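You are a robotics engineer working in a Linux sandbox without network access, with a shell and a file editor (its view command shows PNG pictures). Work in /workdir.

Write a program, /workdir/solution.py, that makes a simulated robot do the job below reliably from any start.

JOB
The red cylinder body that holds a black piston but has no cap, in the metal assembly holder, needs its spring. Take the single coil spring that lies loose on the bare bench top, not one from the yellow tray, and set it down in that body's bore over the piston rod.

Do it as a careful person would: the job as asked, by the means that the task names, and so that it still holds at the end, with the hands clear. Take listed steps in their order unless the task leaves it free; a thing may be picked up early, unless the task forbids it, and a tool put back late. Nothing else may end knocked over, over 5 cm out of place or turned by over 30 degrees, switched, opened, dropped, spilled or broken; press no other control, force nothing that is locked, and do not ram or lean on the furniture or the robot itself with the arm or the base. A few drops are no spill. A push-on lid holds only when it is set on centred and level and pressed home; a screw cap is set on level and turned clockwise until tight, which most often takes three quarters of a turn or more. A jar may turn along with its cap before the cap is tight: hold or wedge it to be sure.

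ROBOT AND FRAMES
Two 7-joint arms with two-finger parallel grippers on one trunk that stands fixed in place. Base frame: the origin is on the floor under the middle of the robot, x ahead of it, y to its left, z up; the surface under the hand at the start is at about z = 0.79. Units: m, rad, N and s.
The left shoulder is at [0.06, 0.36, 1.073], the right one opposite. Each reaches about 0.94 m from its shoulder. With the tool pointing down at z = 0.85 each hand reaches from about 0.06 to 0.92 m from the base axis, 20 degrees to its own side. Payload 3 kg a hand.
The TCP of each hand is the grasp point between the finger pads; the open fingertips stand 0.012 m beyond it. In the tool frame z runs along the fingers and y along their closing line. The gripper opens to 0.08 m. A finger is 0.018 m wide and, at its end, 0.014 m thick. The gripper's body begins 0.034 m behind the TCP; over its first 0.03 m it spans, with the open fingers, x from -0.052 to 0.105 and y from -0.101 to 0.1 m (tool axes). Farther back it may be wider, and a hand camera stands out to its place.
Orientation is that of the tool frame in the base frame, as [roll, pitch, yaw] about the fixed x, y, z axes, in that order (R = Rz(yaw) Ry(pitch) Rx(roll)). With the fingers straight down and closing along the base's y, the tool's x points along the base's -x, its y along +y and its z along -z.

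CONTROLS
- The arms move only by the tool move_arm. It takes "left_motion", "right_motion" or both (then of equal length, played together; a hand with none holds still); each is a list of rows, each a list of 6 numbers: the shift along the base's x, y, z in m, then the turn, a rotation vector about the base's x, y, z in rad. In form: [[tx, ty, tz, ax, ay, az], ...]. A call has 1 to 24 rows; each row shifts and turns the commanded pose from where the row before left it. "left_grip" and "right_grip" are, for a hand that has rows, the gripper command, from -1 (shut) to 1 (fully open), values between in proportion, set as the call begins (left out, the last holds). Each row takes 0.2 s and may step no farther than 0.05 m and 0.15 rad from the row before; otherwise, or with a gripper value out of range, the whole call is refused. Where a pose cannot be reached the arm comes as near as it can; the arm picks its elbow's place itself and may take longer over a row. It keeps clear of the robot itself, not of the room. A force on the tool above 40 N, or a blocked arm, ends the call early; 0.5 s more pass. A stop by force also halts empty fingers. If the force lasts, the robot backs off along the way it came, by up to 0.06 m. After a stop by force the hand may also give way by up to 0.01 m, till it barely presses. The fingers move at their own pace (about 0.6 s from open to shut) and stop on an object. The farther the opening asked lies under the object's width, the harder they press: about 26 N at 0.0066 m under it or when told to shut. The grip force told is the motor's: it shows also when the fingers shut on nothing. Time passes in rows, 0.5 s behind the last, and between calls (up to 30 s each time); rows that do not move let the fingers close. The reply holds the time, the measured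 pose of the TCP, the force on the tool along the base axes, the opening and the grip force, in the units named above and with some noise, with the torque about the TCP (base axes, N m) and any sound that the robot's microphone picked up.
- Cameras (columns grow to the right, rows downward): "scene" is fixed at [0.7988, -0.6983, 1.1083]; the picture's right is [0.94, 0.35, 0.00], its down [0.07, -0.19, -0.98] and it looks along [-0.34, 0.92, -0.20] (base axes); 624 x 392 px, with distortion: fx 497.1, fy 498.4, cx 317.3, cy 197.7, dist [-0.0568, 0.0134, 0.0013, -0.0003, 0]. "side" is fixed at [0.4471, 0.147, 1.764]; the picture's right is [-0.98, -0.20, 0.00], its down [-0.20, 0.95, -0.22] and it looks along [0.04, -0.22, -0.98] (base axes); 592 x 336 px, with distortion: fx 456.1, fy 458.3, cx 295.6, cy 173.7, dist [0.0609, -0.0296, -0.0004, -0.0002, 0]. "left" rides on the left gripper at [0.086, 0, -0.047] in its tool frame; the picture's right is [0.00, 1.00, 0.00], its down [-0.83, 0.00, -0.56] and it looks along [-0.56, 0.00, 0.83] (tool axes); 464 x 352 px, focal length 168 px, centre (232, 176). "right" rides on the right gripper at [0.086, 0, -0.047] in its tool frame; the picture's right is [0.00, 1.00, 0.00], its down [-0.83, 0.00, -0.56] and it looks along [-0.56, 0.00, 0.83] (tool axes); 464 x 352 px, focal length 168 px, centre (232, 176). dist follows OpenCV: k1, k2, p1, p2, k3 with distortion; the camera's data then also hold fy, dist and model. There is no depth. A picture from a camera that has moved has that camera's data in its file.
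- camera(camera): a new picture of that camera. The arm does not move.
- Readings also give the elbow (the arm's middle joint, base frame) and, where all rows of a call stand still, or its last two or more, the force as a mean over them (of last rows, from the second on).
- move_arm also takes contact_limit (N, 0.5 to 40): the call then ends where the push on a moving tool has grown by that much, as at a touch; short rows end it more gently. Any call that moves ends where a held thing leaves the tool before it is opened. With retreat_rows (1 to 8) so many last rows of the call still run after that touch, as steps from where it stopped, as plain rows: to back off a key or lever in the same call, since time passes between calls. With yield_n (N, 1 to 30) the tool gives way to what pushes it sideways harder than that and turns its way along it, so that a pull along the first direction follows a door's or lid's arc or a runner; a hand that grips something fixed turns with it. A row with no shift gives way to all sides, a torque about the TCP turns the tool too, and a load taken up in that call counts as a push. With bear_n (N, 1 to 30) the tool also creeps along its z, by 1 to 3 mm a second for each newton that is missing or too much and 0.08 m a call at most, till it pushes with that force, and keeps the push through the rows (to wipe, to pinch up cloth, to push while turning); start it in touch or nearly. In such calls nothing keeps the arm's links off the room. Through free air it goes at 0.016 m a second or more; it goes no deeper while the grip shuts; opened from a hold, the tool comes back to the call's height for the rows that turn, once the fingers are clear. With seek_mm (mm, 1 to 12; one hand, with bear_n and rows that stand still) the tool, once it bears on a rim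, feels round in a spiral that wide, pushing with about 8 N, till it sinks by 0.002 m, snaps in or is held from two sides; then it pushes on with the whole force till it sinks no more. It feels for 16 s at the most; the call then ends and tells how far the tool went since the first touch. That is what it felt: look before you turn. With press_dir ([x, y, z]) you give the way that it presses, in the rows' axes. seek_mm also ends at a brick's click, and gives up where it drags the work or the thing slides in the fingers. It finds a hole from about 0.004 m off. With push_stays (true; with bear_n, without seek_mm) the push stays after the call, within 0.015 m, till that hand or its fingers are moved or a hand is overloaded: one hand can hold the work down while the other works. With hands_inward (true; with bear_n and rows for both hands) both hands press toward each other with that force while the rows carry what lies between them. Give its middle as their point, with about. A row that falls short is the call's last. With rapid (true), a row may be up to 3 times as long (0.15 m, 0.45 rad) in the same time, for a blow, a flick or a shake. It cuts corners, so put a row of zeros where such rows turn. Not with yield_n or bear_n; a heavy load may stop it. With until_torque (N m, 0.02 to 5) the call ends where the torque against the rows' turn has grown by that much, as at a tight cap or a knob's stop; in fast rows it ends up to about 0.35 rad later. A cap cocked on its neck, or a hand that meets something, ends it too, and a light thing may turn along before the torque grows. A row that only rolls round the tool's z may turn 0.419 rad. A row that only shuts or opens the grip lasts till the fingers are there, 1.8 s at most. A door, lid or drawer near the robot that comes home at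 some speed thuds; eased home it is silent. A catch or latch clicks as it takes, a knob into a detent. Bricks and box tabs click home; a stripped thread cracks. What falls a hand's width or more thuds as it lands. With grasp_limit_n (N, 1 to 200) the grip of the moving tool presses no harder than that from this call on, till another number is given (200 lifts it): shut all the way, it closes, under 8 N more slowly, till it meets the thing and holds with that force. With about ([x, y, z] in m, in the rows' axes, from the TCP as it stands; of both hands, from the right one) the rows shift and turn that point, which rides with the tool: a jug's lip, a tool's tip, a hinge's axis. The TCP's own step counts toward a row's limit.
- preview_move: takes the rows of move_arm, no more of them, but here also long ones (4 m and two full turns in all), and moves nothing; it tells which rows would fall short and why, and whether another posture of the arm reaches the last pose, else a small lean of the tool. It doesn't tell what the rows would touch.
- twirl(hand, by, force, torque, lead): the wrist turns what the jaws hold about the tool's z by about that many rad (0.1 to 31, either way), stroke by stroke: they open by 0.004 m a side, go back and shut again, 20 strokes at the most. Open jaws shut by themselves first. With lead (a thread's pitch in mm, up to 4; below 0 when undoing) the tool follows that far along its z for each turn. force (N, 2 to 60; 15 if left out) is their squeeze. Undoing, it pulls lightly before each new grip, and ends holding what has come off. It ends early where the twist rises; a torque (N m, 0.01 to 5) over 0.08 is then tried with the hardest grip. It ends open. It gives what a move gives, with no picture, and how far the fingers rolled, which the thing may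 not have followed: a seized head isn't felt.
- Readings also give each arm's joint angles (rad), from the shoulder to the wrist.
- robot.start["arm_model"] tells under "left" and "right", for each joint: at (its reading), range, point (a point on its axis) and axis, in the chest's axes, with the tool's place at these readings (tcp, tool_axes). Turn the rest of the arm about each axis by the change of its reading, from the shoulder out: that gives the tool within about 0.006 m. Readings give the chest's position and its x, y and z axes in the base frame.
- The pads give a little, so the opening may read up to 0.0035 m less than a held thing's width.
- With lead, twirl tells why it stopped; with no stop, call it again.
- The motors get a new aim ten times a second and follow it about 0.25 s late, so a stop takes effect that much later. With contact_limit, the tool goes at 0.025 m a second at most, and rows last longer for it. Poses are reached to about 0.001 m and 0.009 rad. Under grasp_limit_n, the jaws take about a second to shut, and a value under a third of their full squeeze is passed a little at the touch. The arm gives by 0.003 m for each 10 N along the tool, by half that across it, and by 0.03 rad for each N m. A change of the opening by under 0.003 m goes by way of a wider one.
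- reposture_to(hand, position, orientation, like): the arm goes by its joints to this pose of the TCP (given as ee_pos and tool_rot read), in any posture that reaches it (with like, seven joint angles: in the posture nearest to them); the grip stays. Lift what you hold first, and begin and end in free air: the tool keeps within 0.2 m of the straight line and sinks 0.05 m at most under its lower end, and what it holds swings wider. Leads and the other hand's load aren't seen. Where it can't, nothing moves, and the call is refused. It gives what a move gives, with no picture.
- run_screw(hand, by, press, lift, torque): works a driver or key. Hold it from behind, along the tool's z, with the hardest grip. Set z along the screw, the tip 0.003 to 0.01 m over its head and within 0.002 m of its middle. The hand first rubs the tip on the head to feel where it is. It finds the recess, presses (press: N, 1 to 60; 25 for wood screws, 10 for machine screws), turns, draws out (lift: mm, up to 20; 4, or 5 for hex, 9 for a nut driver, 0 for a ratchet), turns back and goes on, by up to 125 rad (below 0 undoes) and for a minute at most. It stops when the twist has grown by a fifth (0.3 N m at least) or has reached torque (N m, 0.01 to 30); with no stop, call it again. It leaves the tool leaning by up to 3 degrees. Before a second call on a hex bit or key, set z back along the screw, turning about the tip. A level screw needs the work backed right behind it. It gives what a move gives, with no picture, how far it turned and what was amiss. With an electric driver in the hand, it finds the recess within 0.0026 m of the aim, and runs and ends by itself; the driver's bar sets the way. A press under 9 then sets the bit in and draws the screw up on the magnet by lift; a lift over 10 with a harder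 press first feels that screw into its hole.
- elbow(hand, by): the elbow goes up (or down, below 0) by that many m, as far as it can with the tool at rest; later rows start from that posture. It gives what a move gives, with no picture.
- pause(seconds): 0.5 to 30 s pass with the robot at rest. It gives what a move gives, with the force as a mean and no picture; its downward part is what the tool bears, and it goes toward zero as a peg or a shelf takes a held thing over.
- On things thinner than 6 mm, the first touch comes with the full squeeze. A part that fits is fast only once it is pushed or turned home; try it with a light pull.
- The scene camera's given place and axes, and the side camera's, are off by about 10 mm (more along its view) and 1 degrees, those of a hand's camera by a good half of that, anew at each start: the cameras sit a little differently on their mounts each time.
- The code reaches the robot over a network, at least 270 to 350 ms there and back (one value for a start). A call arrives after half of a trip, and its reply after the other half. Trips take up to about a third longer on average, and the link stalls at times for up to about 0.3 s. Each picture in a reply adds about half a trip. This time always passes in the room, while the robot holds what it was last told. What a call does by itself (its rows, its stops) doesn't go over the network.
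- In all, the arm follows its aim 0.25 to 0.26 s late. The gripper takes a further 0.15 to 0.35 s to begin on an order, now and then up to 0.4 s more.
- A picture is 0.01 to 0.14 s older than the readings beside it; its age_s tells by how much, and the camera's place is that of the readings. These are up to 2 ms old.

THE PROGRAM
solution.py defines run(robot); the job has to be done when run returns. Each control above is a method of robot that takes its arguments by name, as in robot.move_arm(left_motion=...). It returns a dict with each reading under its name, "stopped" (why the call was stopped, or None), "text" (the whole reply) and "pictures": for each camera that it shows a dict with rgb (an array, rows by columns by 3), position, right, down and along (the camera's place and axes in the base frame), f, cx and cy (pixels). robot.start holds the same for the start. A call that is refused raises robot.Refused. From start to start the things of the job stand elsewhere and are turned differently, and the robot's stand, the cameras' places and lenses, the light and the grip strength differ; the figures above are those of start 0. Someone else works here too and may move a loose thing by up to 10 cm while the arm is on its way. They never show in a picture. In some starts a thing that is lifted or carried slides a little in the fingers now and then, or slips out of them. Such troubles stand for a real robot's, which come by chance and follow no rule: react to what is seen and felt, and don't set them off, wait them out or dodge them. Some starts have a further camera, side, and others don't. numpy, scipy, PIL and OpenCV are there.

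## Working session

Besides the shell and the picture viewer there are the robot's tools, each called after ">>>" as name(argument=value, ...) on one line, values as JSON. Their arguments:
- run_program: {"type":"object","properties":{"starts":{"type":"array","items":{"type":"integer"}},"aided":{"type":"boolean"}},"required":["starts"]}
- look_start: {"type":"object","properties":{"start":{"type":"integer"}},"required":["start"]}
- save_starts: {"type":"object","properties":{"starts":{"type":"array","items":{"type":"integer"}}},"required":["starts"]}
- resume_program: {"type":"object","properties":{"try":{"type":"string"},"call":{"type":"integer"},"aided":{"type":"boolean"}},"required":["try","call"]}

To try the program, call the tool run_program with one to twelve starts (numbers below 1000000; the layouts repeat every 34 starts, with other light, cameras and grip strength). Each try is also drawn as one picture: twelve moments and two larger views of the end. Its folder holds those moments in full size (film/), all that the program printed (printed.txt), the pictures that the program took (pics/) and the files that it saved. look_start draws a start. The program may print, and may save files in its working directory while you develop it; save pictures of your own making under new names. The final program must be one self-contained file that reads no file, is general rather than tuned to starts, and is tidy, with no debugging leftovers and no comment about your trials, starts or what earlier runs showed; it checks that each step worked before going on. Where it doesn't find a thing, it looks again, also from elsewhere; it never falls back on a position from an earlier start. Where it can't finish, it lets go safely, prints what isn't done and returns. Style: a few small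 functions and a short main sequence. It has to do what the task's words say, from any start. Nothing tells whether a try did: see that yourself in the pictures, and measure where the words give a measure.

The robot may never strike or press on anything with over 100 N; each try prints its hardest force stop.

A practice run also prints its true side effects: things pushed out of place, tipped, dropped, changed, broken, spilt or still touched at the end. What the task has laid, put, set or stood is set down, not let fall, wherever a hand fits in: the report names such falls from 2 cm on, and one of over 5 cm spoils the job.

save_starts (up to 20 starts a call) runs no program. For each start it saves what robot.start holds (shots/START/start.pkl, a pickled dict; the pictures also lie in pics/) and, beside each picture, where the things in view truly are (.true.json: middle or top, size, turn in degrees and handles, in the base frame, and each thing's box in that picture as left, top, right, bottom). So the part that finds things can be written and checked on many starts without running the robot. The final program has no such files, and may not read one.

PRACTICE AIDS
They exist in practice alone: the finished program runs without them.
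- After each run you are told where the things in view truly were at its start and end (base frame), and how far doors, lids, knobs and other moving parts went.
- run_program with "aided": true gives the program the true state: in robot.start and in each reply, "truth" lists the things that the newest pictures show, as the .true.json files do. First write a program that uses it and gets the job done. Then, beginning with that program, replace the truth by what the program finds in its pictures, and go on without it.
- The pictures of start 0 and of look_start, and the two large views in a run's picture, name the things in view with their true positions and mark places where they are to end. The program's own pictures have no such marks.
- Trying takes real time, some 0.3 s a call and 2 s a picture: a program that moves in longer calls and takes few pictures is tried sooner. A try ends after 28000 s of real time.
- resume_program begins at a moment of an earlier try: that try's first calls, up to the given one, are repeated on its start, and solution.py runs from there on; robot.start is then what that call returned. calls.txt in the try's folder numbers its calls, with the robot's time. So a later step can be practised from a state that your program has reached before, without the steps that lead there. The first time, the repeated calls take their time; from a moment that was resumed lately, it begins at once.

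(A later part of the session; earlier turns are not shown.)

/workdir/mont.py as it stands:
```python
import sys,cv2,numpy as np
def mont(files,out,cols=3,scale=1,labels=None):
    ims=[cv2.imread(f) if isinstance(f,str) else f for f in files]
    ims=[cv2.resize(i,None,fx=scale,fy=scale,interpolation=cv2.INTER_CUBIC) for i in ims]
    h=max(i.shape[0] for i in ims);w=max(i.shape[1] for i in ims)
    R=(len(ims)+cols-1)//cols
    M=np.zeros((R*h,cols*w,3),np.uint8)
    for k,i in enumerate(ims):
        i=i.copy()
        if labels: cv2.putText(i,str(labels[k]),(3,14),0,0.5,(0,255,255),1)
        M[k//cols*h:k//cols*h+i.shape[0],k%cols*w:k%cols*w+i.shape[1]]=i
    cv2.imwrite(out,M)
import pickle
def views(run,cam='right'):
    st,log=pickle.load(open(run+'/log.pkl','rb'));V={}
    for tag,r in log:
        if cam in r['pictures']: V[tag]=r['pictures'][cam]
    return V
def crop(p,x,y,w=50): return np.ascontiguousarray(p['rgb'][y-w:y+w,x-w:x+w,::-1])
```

>>> run_program(starts=[2,31], aided=true)

```text
start 2: the program ran to its end; ended at 49 s after 39 calls; force stops 0; side effects: none; picture: runs/007_start2/film.png
truly, at the start (base frame, m): coil spring middle [0.512, -0.059, 0.798], turned -2.0 degrees; holder body bore top [0.822, -0.045, 0.82], turned -90.0 degrees; wide-bore cylinder body middle [0.681, 0.318, 0.972], turned 10.0 degrees; workpiece pallet middle [0.735, 0.35, 0.947], turned -90.0 degrees; cap feed button middle [0.59, -0.545, 0.84], slid to -0.0 (shut 0.0, open 0.004); workpiece pallet middle [0.908, 0.35, 0.947], turned -90.0 degrees; fallen cylinder cap middle [0.716, -0.112, 0.795], turned -70.0 degrees; wide-bore cylinder body middle [0.822, -0.045, 0.829], turned -75.0 degrees; wide piston middle [0.822, -0.045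, 0.831], turned -90.0 degrees; belt switch middle [0.653, -0.545, 0.849], turned to 0.0 degrees (shut -50.0, open 50.0); left clamp knob middle [0.913, 0.243, 0.805], turned to 0.0 degrees (shut 0.0, open 90.0); right clamp knob middle [0.92, 0.192, 0.805], turned to 0.0 degrees (shut 0.0, open 90.0); spring feed button middle [0.59, -0.597, 0.84], slid to -0.0 (shut 0.0, open 0.004); air valve middle [0.653, -0.609, 0.849], turned to 90.0 degrees (shut 0.0, open 90.0); spring shuttle middle [0.855, -0.264, 0.81], slid to 0.0 (shut 0.0, open 0.069)
truly, at the end (base frame, m): coil spring middle [0.44, -0.063, 0.798], turned 5.0 degrees; holder body bore top [0.822, -0.045, 0.82], turned -90.0 degrees; fallen cylinder cap middle [0.716, -0.112, 0.795], turned -70.0 degrees; wide-bore cylinder body middle [0.822, -0.045, 0.829], turned -75.0 degrees; wide piston middle [0.822, -0.045, 0.831], turned -90.0 degrees; wide-bore cylinder body middle [0.681, 0.318, 0.972], turned 10.0 degrees; spring shuttle middle [0.855, -0.264, 0.81], slid to 0.0 (shut 0.0, open 0.069)
truly, parts that move: cap feed button slides from 0 (shut) to 4 (open) mm: -0 at the start, -0 to -0 on the way, -0 at the end; belt switch turns from -50 (shut) to 50 (open) degrees: 0 at the start, 0 to 0 on the way, 0 at the end; left clamp knob turns from 0 (shut) to 90 (open) degrees: 0 at the start, 0 to 0 on the way, 0 at the end; right clamp knob turns from 0 (shut) to 90 (open) degrees: 0 at the start, 0 to 0 on the way, 0 at the end; spring feed button slides from 0 (shut) to 4 (open) mm: -0 at the start, -0 to -0 on the way, -0 at the end; air valve turns from 0 (shut) to 90 (open) degrees: 90 at the start, 90 to 90 on the way, 90 at the end; spring shuttle slides from 0 (shut) to 69 (open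) mm: 0 at the start, 0 to 0 on the way, 0 at the end
phi 10.0 0
down [0.2 1.2 9.9] 0 0.0357 29.6 | grip [0.6 0.2 9.1] 0 0.0168 32.3 | 85 [ 0.1 -0.5  9.3] 0 0.0168 34.7 | 0.865 [0.2 0.3 9. ] 0 0.0168 37.0 | 0.880 [0.5 0.2 9.3] 0 0.0168 39.2 | 0.895 [ 0.  -0.1  9.5] 0 0.0168 41.2 | 0.910 [ 0.5 -0.1  9.7] 0 0.0168 43.5 | 0.925 [ 0.1 -0.4 10.1] 0 0.0168 45.8 | 0.940 [-72.5  -8.8 142.2] 0 0.0058 48.1 |

start 31: the program ran to its end; ended at 55 s after 47 calls; force stops 0; side effects: none; picture: runs/007_start31/film.png
truly, at the start (base frame, m): coil spring middle [0.584, -0.121, 0.798], turned -122.0 degrees; holder body bore top [0.872, -0.045, 0.82], turned -90.0 degrees; wide-bore cylinder body middle [0.731, 0.318, 0.972], turned 10.0 degrees; workpiece pallet middle [0.784, 0.35, 0.947], turned -90.0 degrees; wide-bore cylinder body middle [0.872, -0.045, 0.829], turned -75.0 degrees; wide piston middle [0.873, -0.045, 0.831], turned -90.0 degrees; workpiece pallet middle [0.958, 0.35, 0.947], turned -90.0 degrees; cap feed button middle [0.64, -0.545, 0.84], slid to -0.0 (shut 0.0, open 0.004); fallen cylinder cap middle [0.766, -0.112, 0.795], turned -70.0 degrees; right clamp knob middle [0.97, 0.192, 0.805], turned to 0.0 degrees (shut 0.0, open 90.0); left clamp knob middle [0.963, 0.243, 0.805], turned to 0.0 degrees (shut 0.0, open 90.0); belt switch middle [0.703, -0.545, 0.849], turned to 0.0 degrees (shut -50.0, open 50.0); spring feed button middle [0.64, -0.597, 0.84], slid to -0.0 (shut 0.0, open 0.004); air valve middle [0.703, -0.609, 0.849], turned to 90.0 degrees (shut 0.0, open 90.0); spring shuttle middle [0.905, -0.264, 0.81], slid to 0.0 (shut 0.0, open 0.069); test button middle [0.64, -0.649, 0.84], slid to -0.0 (shut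 0.0, open 0.004)
truly, at the end (base frame, m): coil spring middle [0.524, -0.047, 0.798], turned -57.0 degrees; holder body bore top [0.872, -0.045, 0.82], turned -90.0 degrees; wide-bore cylinder body middle [0.872, -0.045, 0.829], turned -75.0 degrees; wide piston middle [0.873, -0.045, 0.831], turned -90.0 degrees; fallen cylinder cap middle [0.766, -0.112, 0.795], turned -70.0 degrees; spring shuttle middle [0.905, -0.264, 0.81], slid to 0.0 (shut 0.0, open 0.069); right clamp knob middle [0.97, 0.192, 0.805], turned to 0.0 degrees (shut 0.0, open 90.0); left clamp knob middle [0.963, 0.243, 0.805], turned to 0.0 degrees (shut 0.0, open 90.0); cylinder cap middle [1.073, -0.303, 0.904], turned 169.0 degrees; cylinder cap middle [1.073, -0.303, 0.884], turned 95.0 degrees; cylinder cap middle [1.073, -0.303, 0.894], turned 132.0 degrees; cylinder cap middle [1.073, -0.303, 0.914], turned -154.0 degrees; cylinder cap middle [1.073, -0.303, 0.874], turned 58.0 degrees; cylinder cap middle [1.073, -0.303, 0.865], turned 21.0 degrees; wide-bore cylinder body middle [0.731, 0.318, 0.972], turned 10.0 degrees; cap pusher middle [1.073, -0.374, 0.835], slid to 0.0 (shut 0.0, open 0.07)
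truly, parts that move: cap feed button slides from 0 (shut) to 4 (open) mm: -0 at the start, -0 to -0 on the way, -0 at the end; right clamp knob turns from 0 (shut) to 90 (open) degrees: 0 at the start, 0 to 0 on the way, 0 at the end; left clamp knob turns from 0 (shut) to 90 (open) degrees: 0 at the start, 0 to 0 on the way, 0 at the end; belt switch turns from -50 (shut) to 50 (open) degrees: 0 at the start, 0 to 0 on the way, 0 at the end; spring feed button slides from 0 (shut) to 4 (open) mm: -0 at the start, -0 to -0 on the way, -0 at the end; air valve turns from 0 (shut) to 90 (open) degrees: 90 at the start, 90 to 90 on the way, 90 at the end; spring shuttle slides from 0 (shut) to 69 (open) mm: 0 at the start, 0 to 0 on the way, 0 at the end; test button slides from 0 (shut) to 4 (open) mm: -0 at the start, -0 to -0 on the way, -0 at the end
phi 10.0 2
down [-0.   0.8 10.2] 0 0.0356 32.8 | grip [ 0.1 -0.3  9.4] 0 0.0165 35.2 | 85 [-0.4 -0.6  9.4] 1 0.0165 37.6 | 0.865 [-0.6  0.2  9.8] 0 0.0165 39.6 | 0.880 [-0.4 -0.7 10.2] 1 0.0165 41.4 | 0.895 [0.  0.5 9.4] 0 0.0165 43.4 | 0.910 [-0.3 -0.4  9.5] 1 0.0165 45.5 | 0.925 [0.3 0.1 9.6] 0 0.0165 47.3 | 0.940 [0.1 0.3 9.8] 0 0.0165 49.3 | b stopped in row 7 (right hand): the held thing left the tool; the commanded pose is now the measured one
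b94 [-192.3  -74.7  139.4] 180 0.0 51.8 | b90 [-308.4 -121.3  104.6] 180 0.0 54.0 |
```

```bash
cd /workdir; cat > data.py <<'E'
from base import *
import glob
def load(run):
    st,log=pickle.load(open(run+'/log.pkl','rb'));V={};L=st
    for tag,r in log:
        if 'right_ee_pos' in r: L=r
        if 'right' in r['pictures']:
            p=dict(r['pictures']['right']);p['tcp']=np.array(L['right_ee_pos']);p['R']=Ro.from_euler('xyz',L['right_tool_rot']).as_matrix();p['gap']=L['right_finger_gap']
            p['Rc']=np.stack([p['right'],p['down'],p['along']],1);p['truth']=r.get('truth');V[tag]=p
    return V
RUNS=sorted(glob.glob('runs/006_*'))
E
cat > an3.py <<'E'
from data import *
for run in RUNS:
    V=load(run);A=[];b=[];A2=[];b2=[]
    Rn=Ro.from_euler('xyz',[-34.2,0,90],degrees=True).as_matrix()
    for p in V.values():
        A.append(np.c_[p['R'],np.eye(3)]);b.append(p['position']-p['tcp'])
        A2.append(np.c_[p['R'],np.eye(3)]);b2.append(Ro.from_matrix(p['Rc']@Rn.T@p['R'].T).as_rotvec())
    A=np.vstack(A);b=np.concatenate(b);x=np.linalg.lstsq(A,b,rcond=None)[0];e=(A@x-b).reshape(-1,3)
    b2=np.concatenate(b2);y=np.linalg.lstsq(A,b2,rcond=None)[0];e2=(A@y-b2).reshape(-1,3)
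    print(run[-7:],np.round(x*1000,1),np.round(e.std(0)*1000,2),np.round(np.degrees(y),2),np.round(np.degrees(e2.std(0)),3))
E
python an3.py
cat > an4.py <<'E'
from data import *
from scipy.optimize import least_squares
import time
F=168.5;C=np.array([231.5,175.5])
def rays(uv): return np.c_[(uv-C)/F,np.ones(len(uv))]
def matches(a,b,z=0.81):
    K=np.array([[F,0,C[0]],[0,F,C[1]],[0,0,1]])
    def G(p): return K@p['Rc'].T@np.c_[[1,0,0],[0,1,0],np.array([0,0,z])-p['position']]
    H=G(b)@np.linalg.inv(G(a))
    ga,gb=[cv2.cvtColor(p['rgb'],cv2.COLOR_RGB2GRAY) for p in (a,b)]
    m=np.zeros_like(ga);m[8:205,8:-8]=255;m[8:270,8:70]=255;m[8:270,-70:-8]=255
    warp=lambda i:cv2.warpPerspective(i,H,ga.shape[::-1],flags=cv2.INTER_CUBIC|cv2.WARP_INVERSE_MAP)
    w=warp(gb);mm=((warp(m)>250)&(m>0)).astype(np.uint8)
    p=cv2.goodFeaturesToTrack(ga,400,0.01,5,mask=mm)
    if p is None: return np.zeros((0,3)),np.zeros((0,3))
    def norm(g):
        g=g.astype(np.float32);g=cv2.GaussianBlur(g,(0,0),0.7)-cv2.GaussianBlur(g,(0,0),6)
        return np.clip(128+40*g/(np.sqrt(cv2.GaussianBlur(g*g,(0,0),8))+4),0,255).astype(np.uint8)
    ga,w=norm(ga),norm(w)
    q,s,e=cv2.calcOpticalFlowPyrLK(ga,w,p,None,winSize=(11,11),maxLevel=2)
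    r,s2,_=cv2.calcOpticalFlowPyrLK(w,ga,q,None,winSize=(11,11),maxLevel=2)
    k=(s&s2).ravel().astype(bool)&(np.linalg.norm(r-p,axis=2).ravel()<0.3)&(e.ravel()<14)
    return rays(p[k,0]),rays(cv2.perspectiveTransform(q,H)[k,0])
def calib(P,pairs,mode='cam'):
    Ms=[(P[i],P[j],*matches(P[i],P[j])) for i,j in pairs]
    Rn=Ro.from_euler('xyz',[-34.2,0,90],degrees=True).as_matrix();tn=np.array([.0858,0,-.0477])
    pose=(lambda p:(p['Rc'],p['position'])) if mode=='cam' else (lambda p:(p['R']@Rn,p['tcp']+p['R']@tn))
    def res(x):
        out=[];dR=Ro.from_rotvec(x[3:6]).as_matrix()
        for a,b,A,B in Ms:
            (Ra,ta),(Rb,tb)=pose(a),pose(b)
            ra=A@(Ra@dR).T;rb=B@(Rb@dR).T;t=tb+Rb@x[:3]-ta-Ra@x[:3]
            na=np.cross(t,rb);nb=np.cross(t,ra)
            out.append(F*(ra*na).sum(1)/np.sqrt((((na@Ra)[:,:2])**2).sum(1)+(((nb@Rb)[:,:2])**2).sum(1)))
        return np.concatenate(out)
    x=np.zeros(6)
    for sc in (2,.25): x=least_squares(res,x,loss='cauchy',f_scale=sc,x_scale=.001).x
    e=res(x);return x,np.median(abs(e)),[len(m[2]) for m in Ms]
if __name__=='__main__':
  out={}
  for run in RUNS:
    V=load(run);P=[V[f'c{k}'] for k in range(7)];pairs=[(i,j) for i in range(7) for j in range(i+1,min(7,i+4))]
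    for mode in ('cam','tool'):
        t=time.time();x,e,n=calib(P,pairs,mode);out[run,mode]=x
        print(run[-7:],mode,np.round(x[:3]*1000,2),np.round(np.degrees(x[3:]),2),round(e,3),sum(n),round(time.time()-t,1))
  print(n);pickle.dump(out,open('cal.pkl','wb'))
E
python an4.py
```

```text
start11 [ 85.8   0.  -47.5   0.7  -1.1   0. ] [0.24 0.27 0.41] [-0.02 -0.01 -0.01 -0.05 -0.02 -0.12] [0.061 0.059 0.069]
start17 [ 86.    0.  -47.7   1.1  -1.3   0. ] [0.23 0.38 0.31] [-0.01 -0.01  0.01  0.08  0.08  0.05] [0.075 0.069 0.105]
_start2 [ 86.1   0.3 -47.8   0.1   1.6  -0.2] [0.22 0.22 0.29] [-0.04 -0.06  0.07  0.03 -0.02  0.08] [0.066 0.082 0.061]
start20 [ 86.   -0.1 -48.   -0.7   1.3  -0.5] [0.32 0.3  0.33] [ 0.04  0.   -0.07 -0.06  0.06 -0.12] [0.065 0.078 0.052]
start21 [ 85.8  -0.  -47.4  -1.2   0.5   0.2] [0.22 0.34 0.22] [ 0.03 -0.03 -0.04  0.02 -0.05  0.  ] [0.051 0.06  0.066]
start25 [ 86.    0.2 -47.9   0.   -1.3  -0.3] [0.18 0.4  0.29] [-0.07 -0.02  0.15  0.03 -0.01  0.12] [0.07  0.05  0.092]
start27 [ 85.9   0.1 -47.5  -1.    0.5  -0.1] [0.39 0.3  0.38] [ 0.01 -0.06 -0.02 -0.02 -0.01 -0.01] [0.044 0.061 0.066]
_start3 [ 86.5  -0.1 -48.5   1.2   0.7  -1. ] [0.3  0.3  0.42] [-0.02 -0.02  0.03 -0.09  0.05 -0.01] [0.065 0.08  0.091]
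start30 [ 85.8   0.1 -47.6  -0.6   1.    0.2] [0.23 0.22 0.33] [-0.02  0.    0.06  0.01  0.04 -0.04] [0.045 0.042 0.072]
start31 [ 85.6   0.  -47.2   1.6  -0.6   0.5] [0.24 0.2  0.33] [-0.01 -0.01 -0.    0.03 -0.02 -0.1 ] [0.046 0.068 0.061]
start11 cam [ 2.65 -0.57 17.87] [ 0.64  0.03 -0.22] 0.126 1095 0.5
start11 tool [ 2.74 -0.65 14.79] [ 0.84 -0.02 -0.11] 0.189 1095 0.5
start17 cam [-2.56  2.64  0.35] [ 0.05 -0.   -0.23] 0.137 1104 0.4
start17 tool [-1.3   1.98 -1.2 ] [ 0.17 -0.13 -0.25] 0.208 1104 0.4
_start2 cam [-3.   -2.98 14.3 ] [-0.34  0.02  0.01] 0.164 1083 0.4
_start2 tool [-1.59 -3.36 12.01] [-0.27 -0.17  0.18] 0.258 1083 0.5
start20 cam [ 4.09 -3.3  -2.59] [0.23 0.64 0.69] 0.156 1204 0.4
start20 tool [ 2.54 -3.45 -3.71] [0.21 0.84 0.64] 0.23 1204 0.5
start21 cam [ -5.2   -7.33 -13.03] [-0.53 -0.14  0.14] 0.187 1179 0.4
start21 tool [ -5.95  -8.32 -12.97] [-0.64 -0.04  0.12] 0.215 1179 0.5
start25 cam [-6.5   1.06  5.17] [ 0.03  0.26 -0.16] 0.174 1142 0.4
start25 tool [-4.73  0.95  4.43] [ 0.14  0.02 -0.13] 0.245 1142 0.5
start27 cam [ 1.75 -1.46 -5.04] [ 0.25 -0.03  0.18] 0.162 1251 0.4
start27 tool [ 2.32 -3.49 -7.8 ] [ 0.05 -0.15  0.18] 0.198 1251 0.5
_start3 cam [ -2.81   0.21 -13.55] [-0.06 -0.31  0.11] 0.146 1195 0.4
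_start3 tool [ -2.51   0.27 -17.71] [-0.08 -0.36  0.34] 0.255 1195 0.5
start30 cam [-0.87 -2.63  4.22] [ 0.1  -0.63 -0.52] 0.136 1199 0.4
start30 tool [-0.66 -3.6   4.01] [ 0.08 -0.65 -0.29] 0.218 1199 0.5
start31 cam [ 4.14 -3.75  0.85] [-0.36 -0.02  0.16] 0.141 1070 0.4
start31 tool [ 4.13 -4.29  0.73] [-0.3  -0.03  0.37] 0.199 1070 0.5
[65, 5, 43, 39, 90, 2, 150, 32, 50, 55, 109, 58, 229, 84, 59]
```

```bash
cd /workdir; cat > an5.py <<'E'
from data import *
from mont import mont
from scipy.ndimage import map_coordinates as mc
cal=pickle.load(open('cal.pkl','rb'))
F=168.5;C=np.array([231.5,175.5]);Rn=Ro.from_euler('xyz',[-34.2,0,90],degrees=True).as_matrix();tn=np.array([.0858,0,-.0477])
ims=[]
for run in RUNS:
    V=load(run);p=V['s95'];x=cal[run,'cam']
    R=Rn@Ro.from_rotvec(x[3:]).as_matrix();t=tn+Rn@x[:3]
    # resample onto the plane x_tool = 0.009
    row=[]
    for sg in (-1,1):
        Z,Y=np.meshgrid(np.arange(0.02,-0.016,-0.0002),sg*.046+np.arange(-.015,.015,.0002),indexing='ij')
        q=(np.stack([Z*0+.009,Y,Z],-1)-t)@R;uv=(q[...,:2]/q[...,2:]*F+C).astype(np.float32)
        o=cv2.remap(p['rgb'],uv[...,0],uv[...,1],cv2.INTER_CUBIC);row.append(o)
        g=o.astype(float).mean(2)
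        k=np.abs(Y[0]-sg*.044)<.0015;prof=np.gradient(g[:,k].mean(1));i=np.argmin(prof[:80]);w=-prof[i-6:i+7];zz=(Z[i-6:i+7,0]*w).sum()/w.sum()
        k=np.abs(Z[:,0]-.003)<.003;prof=np.gradient(g[k].mean(0))*sg;i=np.argmax(prof[10:-10])+10;w=prof[i-6:i+7];yy=(Y[0,i-6:i+7]*w).sum()/w.sum()
        print(run[-7:] if sg<0 else '',round(zz*1000,2),round(yy*1000,2),end=' ')
    print();ims.append(np.hstack(row)[...,::-1])
mont(ims,'v/a.png',5,1)
E
python an5.py
```

```text
start11 9.55 -48.51  9.79 49.45 
start17 9.48 -49.42  9.27 49.14 
_start2 9.35 -49.05  9.63 49.11 
start20 8.65 -49.51  9.14 48.99 
start21 8.78 -49.51  5.08 48.86 
start25 9.19 -48.85  9.34 49.13 
start27 9.18 -49.4  9.07 49.1 
_start3 8.64 -48.8  2.14 49.37 
start30 9.32 -49.13  35.84 49.55 
start31 9.22 -48.97  9.3 49.49 
```

View /workdir/v/a.png

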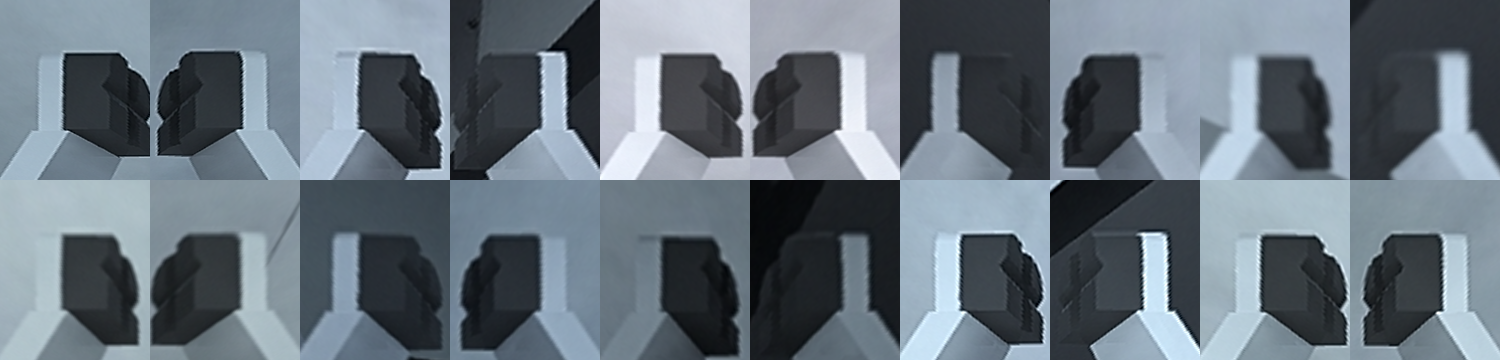

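```bash
cd /workdir; cat >> data.py <<'E'
CAL=pickle.load(open('cal.pkl','rb')) if glob.glob('cal.pkl') else {}
F=168.5;C=np.array([231.5,175.5])
def calibrated(run):
    V=load(run);x=CAL[run,'cam']
    b=np.mean([p['position']-p['tcp']-p['R']@[.086,0,-.0477] for p in V.values()],0)
    for p in V.values():
        p['pos']=p['position']-b+p['Rc']@x[:3];p['axes']=p['Rc']@Ro.from_rotvec(x[3:]).as_matrix()
    return V
def pix(p,P):
    q=(np.asarray(P)-p['pos'])@p['axes'];return q[...,:2]/q[...,2:]*F+C
def tr(p,name='coil spring'):
    for t in p['truth']:
        c=t.get('centre',t.get('top'))
        if t['name']==name and (c[2]<0.9 or name=='coil spring'): return t
E
python -c "
from data import *
from mont import mont,crop
ims=[];L=[]
for tag in ('s83','h85','b87'):
  for s in (11,17,20,25,27,30):
    V=calibrated(f'runs/006_start{s}');k=[t for t in V if t.startswith(tag)][-1];p=V[k];u=pix(p,tr(p)['centre']).round().astype(int)
    ims.append(cv2.resize(crop(p,*u,25),(300,300),interpolation=cv2.INTER_LANCZOS4));L.append(f'{s} {tr(p)[\"yaw\"]-np.degrees(np.arctan2(p[\"R\"][1,0],p[\"R\"][0,0])):.0f}')
mont(ims,'v/a.png',6,1,L)
"
```

```text
(no output)
```

View /workdir/v/a.png

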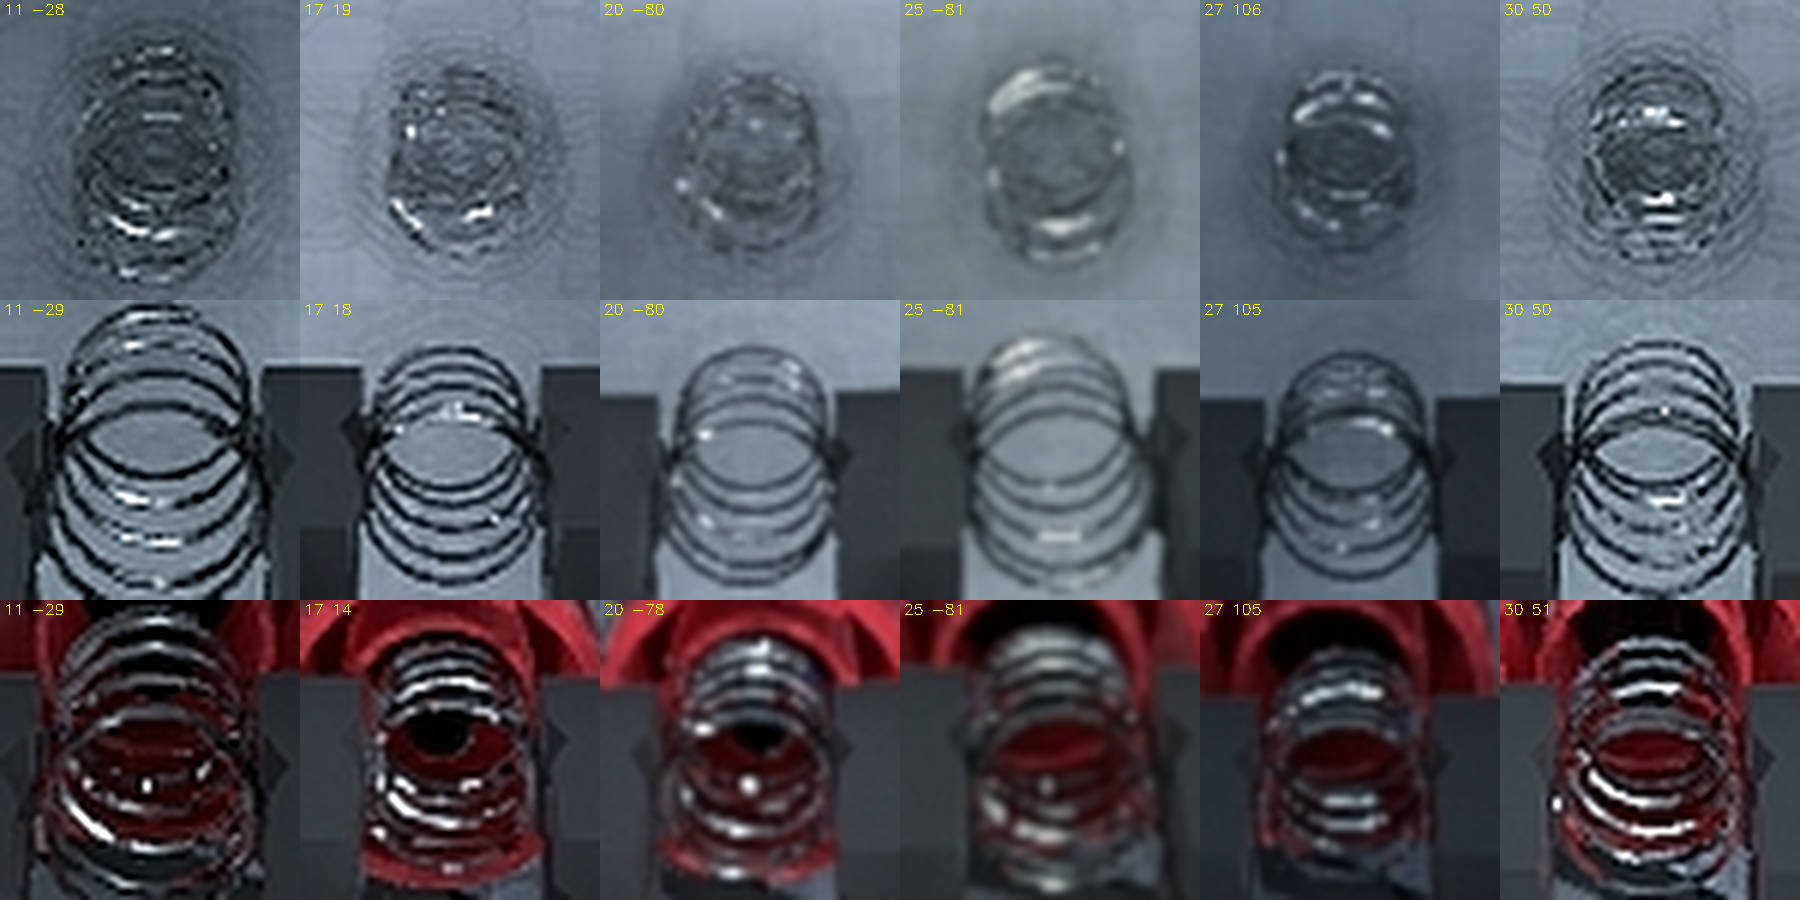

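```bash
cd /workdir; cat > an6.py <<'E'
from data import *
from mont import mont
from scipy.ndimage import map_coordinates as mc
from scipy.optimize import minimize
def helix(g,phase,n=260):
    r,h,N,dead,hand=g;t=np.linspace(0,N,n);z=np.clip((t-dead)/(N-2*dead),0,1)
    a=phase+hand*2*np.pi*t
    return np.stack([r*np.cos(a),r*np.sin(a),(z-.5)*h],-1)
def dark(p):
    g=p['rgb'][...,1].astype(np.float32)
    c=cv2.morphologyEx(g,cv2.MORPH_CLOSE,np.ones((4,4),np.uint8),anchor=(-1,-1))
    g1=cv2.GaussianBlur(g,(0,0),.6);return np.tanh((cv2.GaussianBlur(g,(0,0),1.6)-g1)/10)
def frame(p):
    x=p['R'][:,0]*[1,1,0];x/=np.linalg.norm(x);return np.stack([x,np.cross([0,0,1],x),[0,0,1]],1)
def pts(p,g,v):
    P=helix(g,v[3])@Ro.from_rotvec([0,v[4],0]).as_matrix().T+v[:3]
    return pix(p,p['tcp']+P@frame(p).T/1000)
def score(p,im,g,v):
    u=pts(p,g,v);return mc(im,[u[:,1],u[:,0]],order=1).mean()
if __name__=='__main__':
  P=[calibrated(f'runs/006_start{s}')['h85'] for s in (11,17,20,25,27,30,31,21)];I=[dark(p) for p in P]
  best=None
  for hand in (1,-1):
   for N,dead in ((3.5,0),(4,0),(4.5,0),(4,.3),(4.5,.5),(5,.5),(5,.75),(5.5,1)):
    g=[7.9,15.8,N,dead,hand];vs=[];tot=0
    for p,im in zip(P,I):
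        c=[np.array([x,0,-14.7,ph,0]) for x in np.arange(-2,2.1,.4) for ph in np.arange(0,6.28,.4)]
        v=max(c,key=lambda v:score(p,im,g,v))
        r=minimize(lambda v:-score(p,im,g,v)+.002*(v[2]+14.7)**2,v,method='Nelder-Mead',options=dict(initial_simplex=v+np.r_[np.zeros((1,5)),np.diag([.3,.3,.5,.2,.02])],xatol=.01,fatol=1e-4));vs.append(r.x);tot-=r.fun
    print(hand,N,dead,round(tot/len(P),3))
    if best is None or tot>best[0]: best=(tot,g,vs)
  _,g,vs=best
  for it in range(3):
    g[:4]=minimize(lambda a:-sum(score(p,im,[*a,g[4]],v) for p,im,v in zip(P,I,vs)),g[:4],method='Powell').x
    vs=[minimize(lambda v:-score(p,im,g,v)+.002*(v[2]+14.7)**2,v,method='Nelder-Mead',options=dict(initial_simplex=v+np.r_[np.zeros((1,5)),np.diag([.3,.3,.5,.2,.02])],xatol=.01,fatol=1e-4)).x for p,im,v in zip(P,I,vs)]
  print(g);ims=[]
  for p,im,v in zip(P,I,vs):
    print(np.round(v,2),round(score(p,im,g,v),2),np.round(frame(p).T@(tr(p)['centre']-p['tcp'])*1000,1),tr(p)['yaw']-np.degrees(np.arctan2(p['R'][1,0],p['R'][0,0]))-np.degrees(v[3]))
    u=pts(p,g,v);c=u.mean(0).round().astype(int)-28
    o=cv2.resize(p['rgb'][c[1]:c[1]+56,c[0]:c[0]+56,::-1],None,fx=7,fy=7,interpolation=cv2.INTER_LANCZOS4)
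    for q in u: cv2.circle(o,tuple(((q-c+.5)*7).astype(int)),1,(0,0,255),-1)
    ims.append(o)
  mont(ims,'v/a.png',4,1)
E
python an6.py
```

```text
1 3.5 0 0.473
1 4 0 0.432
1 4.5 0 0.348
1 4 0.3 0.474
1 4.5 0.5 0.471
1 5 0.5 0.413
1 5 0.75 0.484
1 5.5 1 0.487
-1 3.5 0 0.377
-1 4 0 0.343
-1 4.5 0 0.28
-1 4 0.3 0.396
-1 4.5 0.5 0.386
-1 5 0.5 0.344
-1 5 0.75 0.393
-1 5.5 1 0.406
[np.float64(7.951926155569919), np.float64(15.730163030180671), np.float64(5.500521922685497), np.float64(1.0475715392866949), 1]
[  0.8   -0.41 -13.33   3.61   0.02] 0.62 [ -0.3  -0.1 -14.1] -235.65993389479306
[ -0.65  -0.35 -12.21   4.83   0.03] 0.59 [ -1.3  -0.7 -13.7] -259.1094456636872
[  0.4   -0.12 -13.16   2.77   0.02] 0.53 [ -0.5  -0.3 -14.9] -238.85332684676462
[ -0.18   0.12 -13.59   2.68   0.02] 0.46 [ -1.2   0.1 -15.2] -234.7088262073438
[  1.67   0.21 -12.61   0.21   0.05] 0.44 [  1.    0.2 -15.2] 92.81943427877555
[  0.1    0.12 -13.03   5.29   0.01] 0.6 [ -0.5   0.5 -14.6] -253.0106622983416
[ -0.06  -0.11 -14.5    0.91   0.02] 0.51 [  0.5  -0.2 -14.6] -182.92473710961795
[  0.34   0.42 -13.11   1.06   0.03] 0.32 [ -0.8  -0.2 -15.4] -163.68312152588408
```

View /workdir/v/a.png

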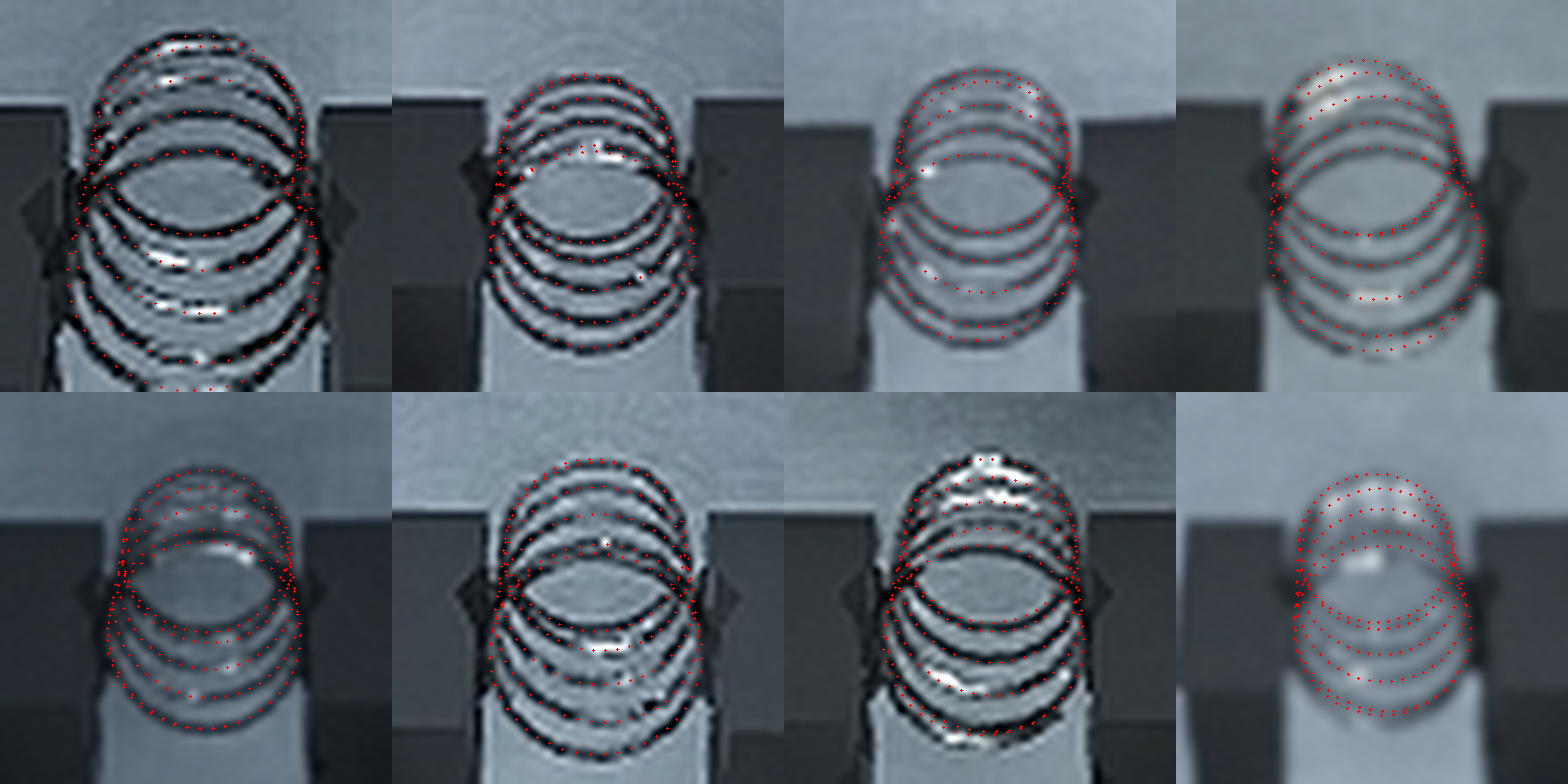

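```bash
cd /workdir; cat >> data.py <<'E'
def plan(p,xs,ys,z,img=None):
    X,Y=np.meshgrid(xs,ys,indexing='ij');u=pix(p,np.stack([X,Y,X*0+z],-1)).astype(np.float32)
    return cv2.remap(p['rgb'] if img is None else img,u[...,0],u[...,1],cv2.INTER_CUBIC)
E
python -c "
from data import *
from mont import mont
ims=[]
for s,t in ((31,'h94'),(21,'c6'),(25,'c6'),(27,'c6')):
    V=calibrated(f'runs/006_start{s}');p=V[t];b=np.array(tr(p,'holder body bore')['top'])
    o=plan(p,b[0]+np.arange(-.2,-.6,-.001),b[1]+np.arange(.3,-.6,-.001),.79)[...,::-1].copy()
    for r in (66,345): o[r,::8]=(0,0,255)
    o[::8,50]=(0,0,255)
    ims.append(o)
mont(ims,'v/a.png',2,1)
from scipy.ndimage import map_coordinates as mc
for s in (11,17,20,25,27,30,31,21,3,2):
    V=calibrated(f'runs/006_start{s}');p=V['c6'];b=np.array(tr(p,'holder body bore')['top'])
    xs=np.arange(-.23,-.58,-.0005);g=plan(p,b[0]+xs,b[1]+np.arange(.2,.05,-.001),.79).mean((1,2));d=np.gradient(g)
    ys=np.arange(.3,.2,-.0005);g2=plan(p,b[0]+np.arange(-.3,-.42,-.001),b[1]+ys,.79).mean((0,2));d2=np.gradient(g2)
    print(s,round(p['pos'][0]-b[0],3),xs[np.argmax(d[:120])].round(4),xs[500+np.argmin(d[500:])].round(4),ys[np.argmax(d2)].round(4))
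"
```

```text
11 -0.218 -0.278 -0.541 0.2515
17 -0.321 -0.279 -0.542 0.2525
20 -0.219 -0.279 -0.5435 0.253
25 -0.322 -0.2625 -0.49 0.253
27 -0.217 -0.278 -0.5435 0.2525
30 -0.218 -0.2785 -0.5425 0.2525
31 -0.313 -0.2775 -0.542 0.253
21 -0.26 -0.278 -0.566 0.2535
3 -0.217 -0.279 -0.5435 0.252
2 -0.267 -0.279 -0.563 0.253
```

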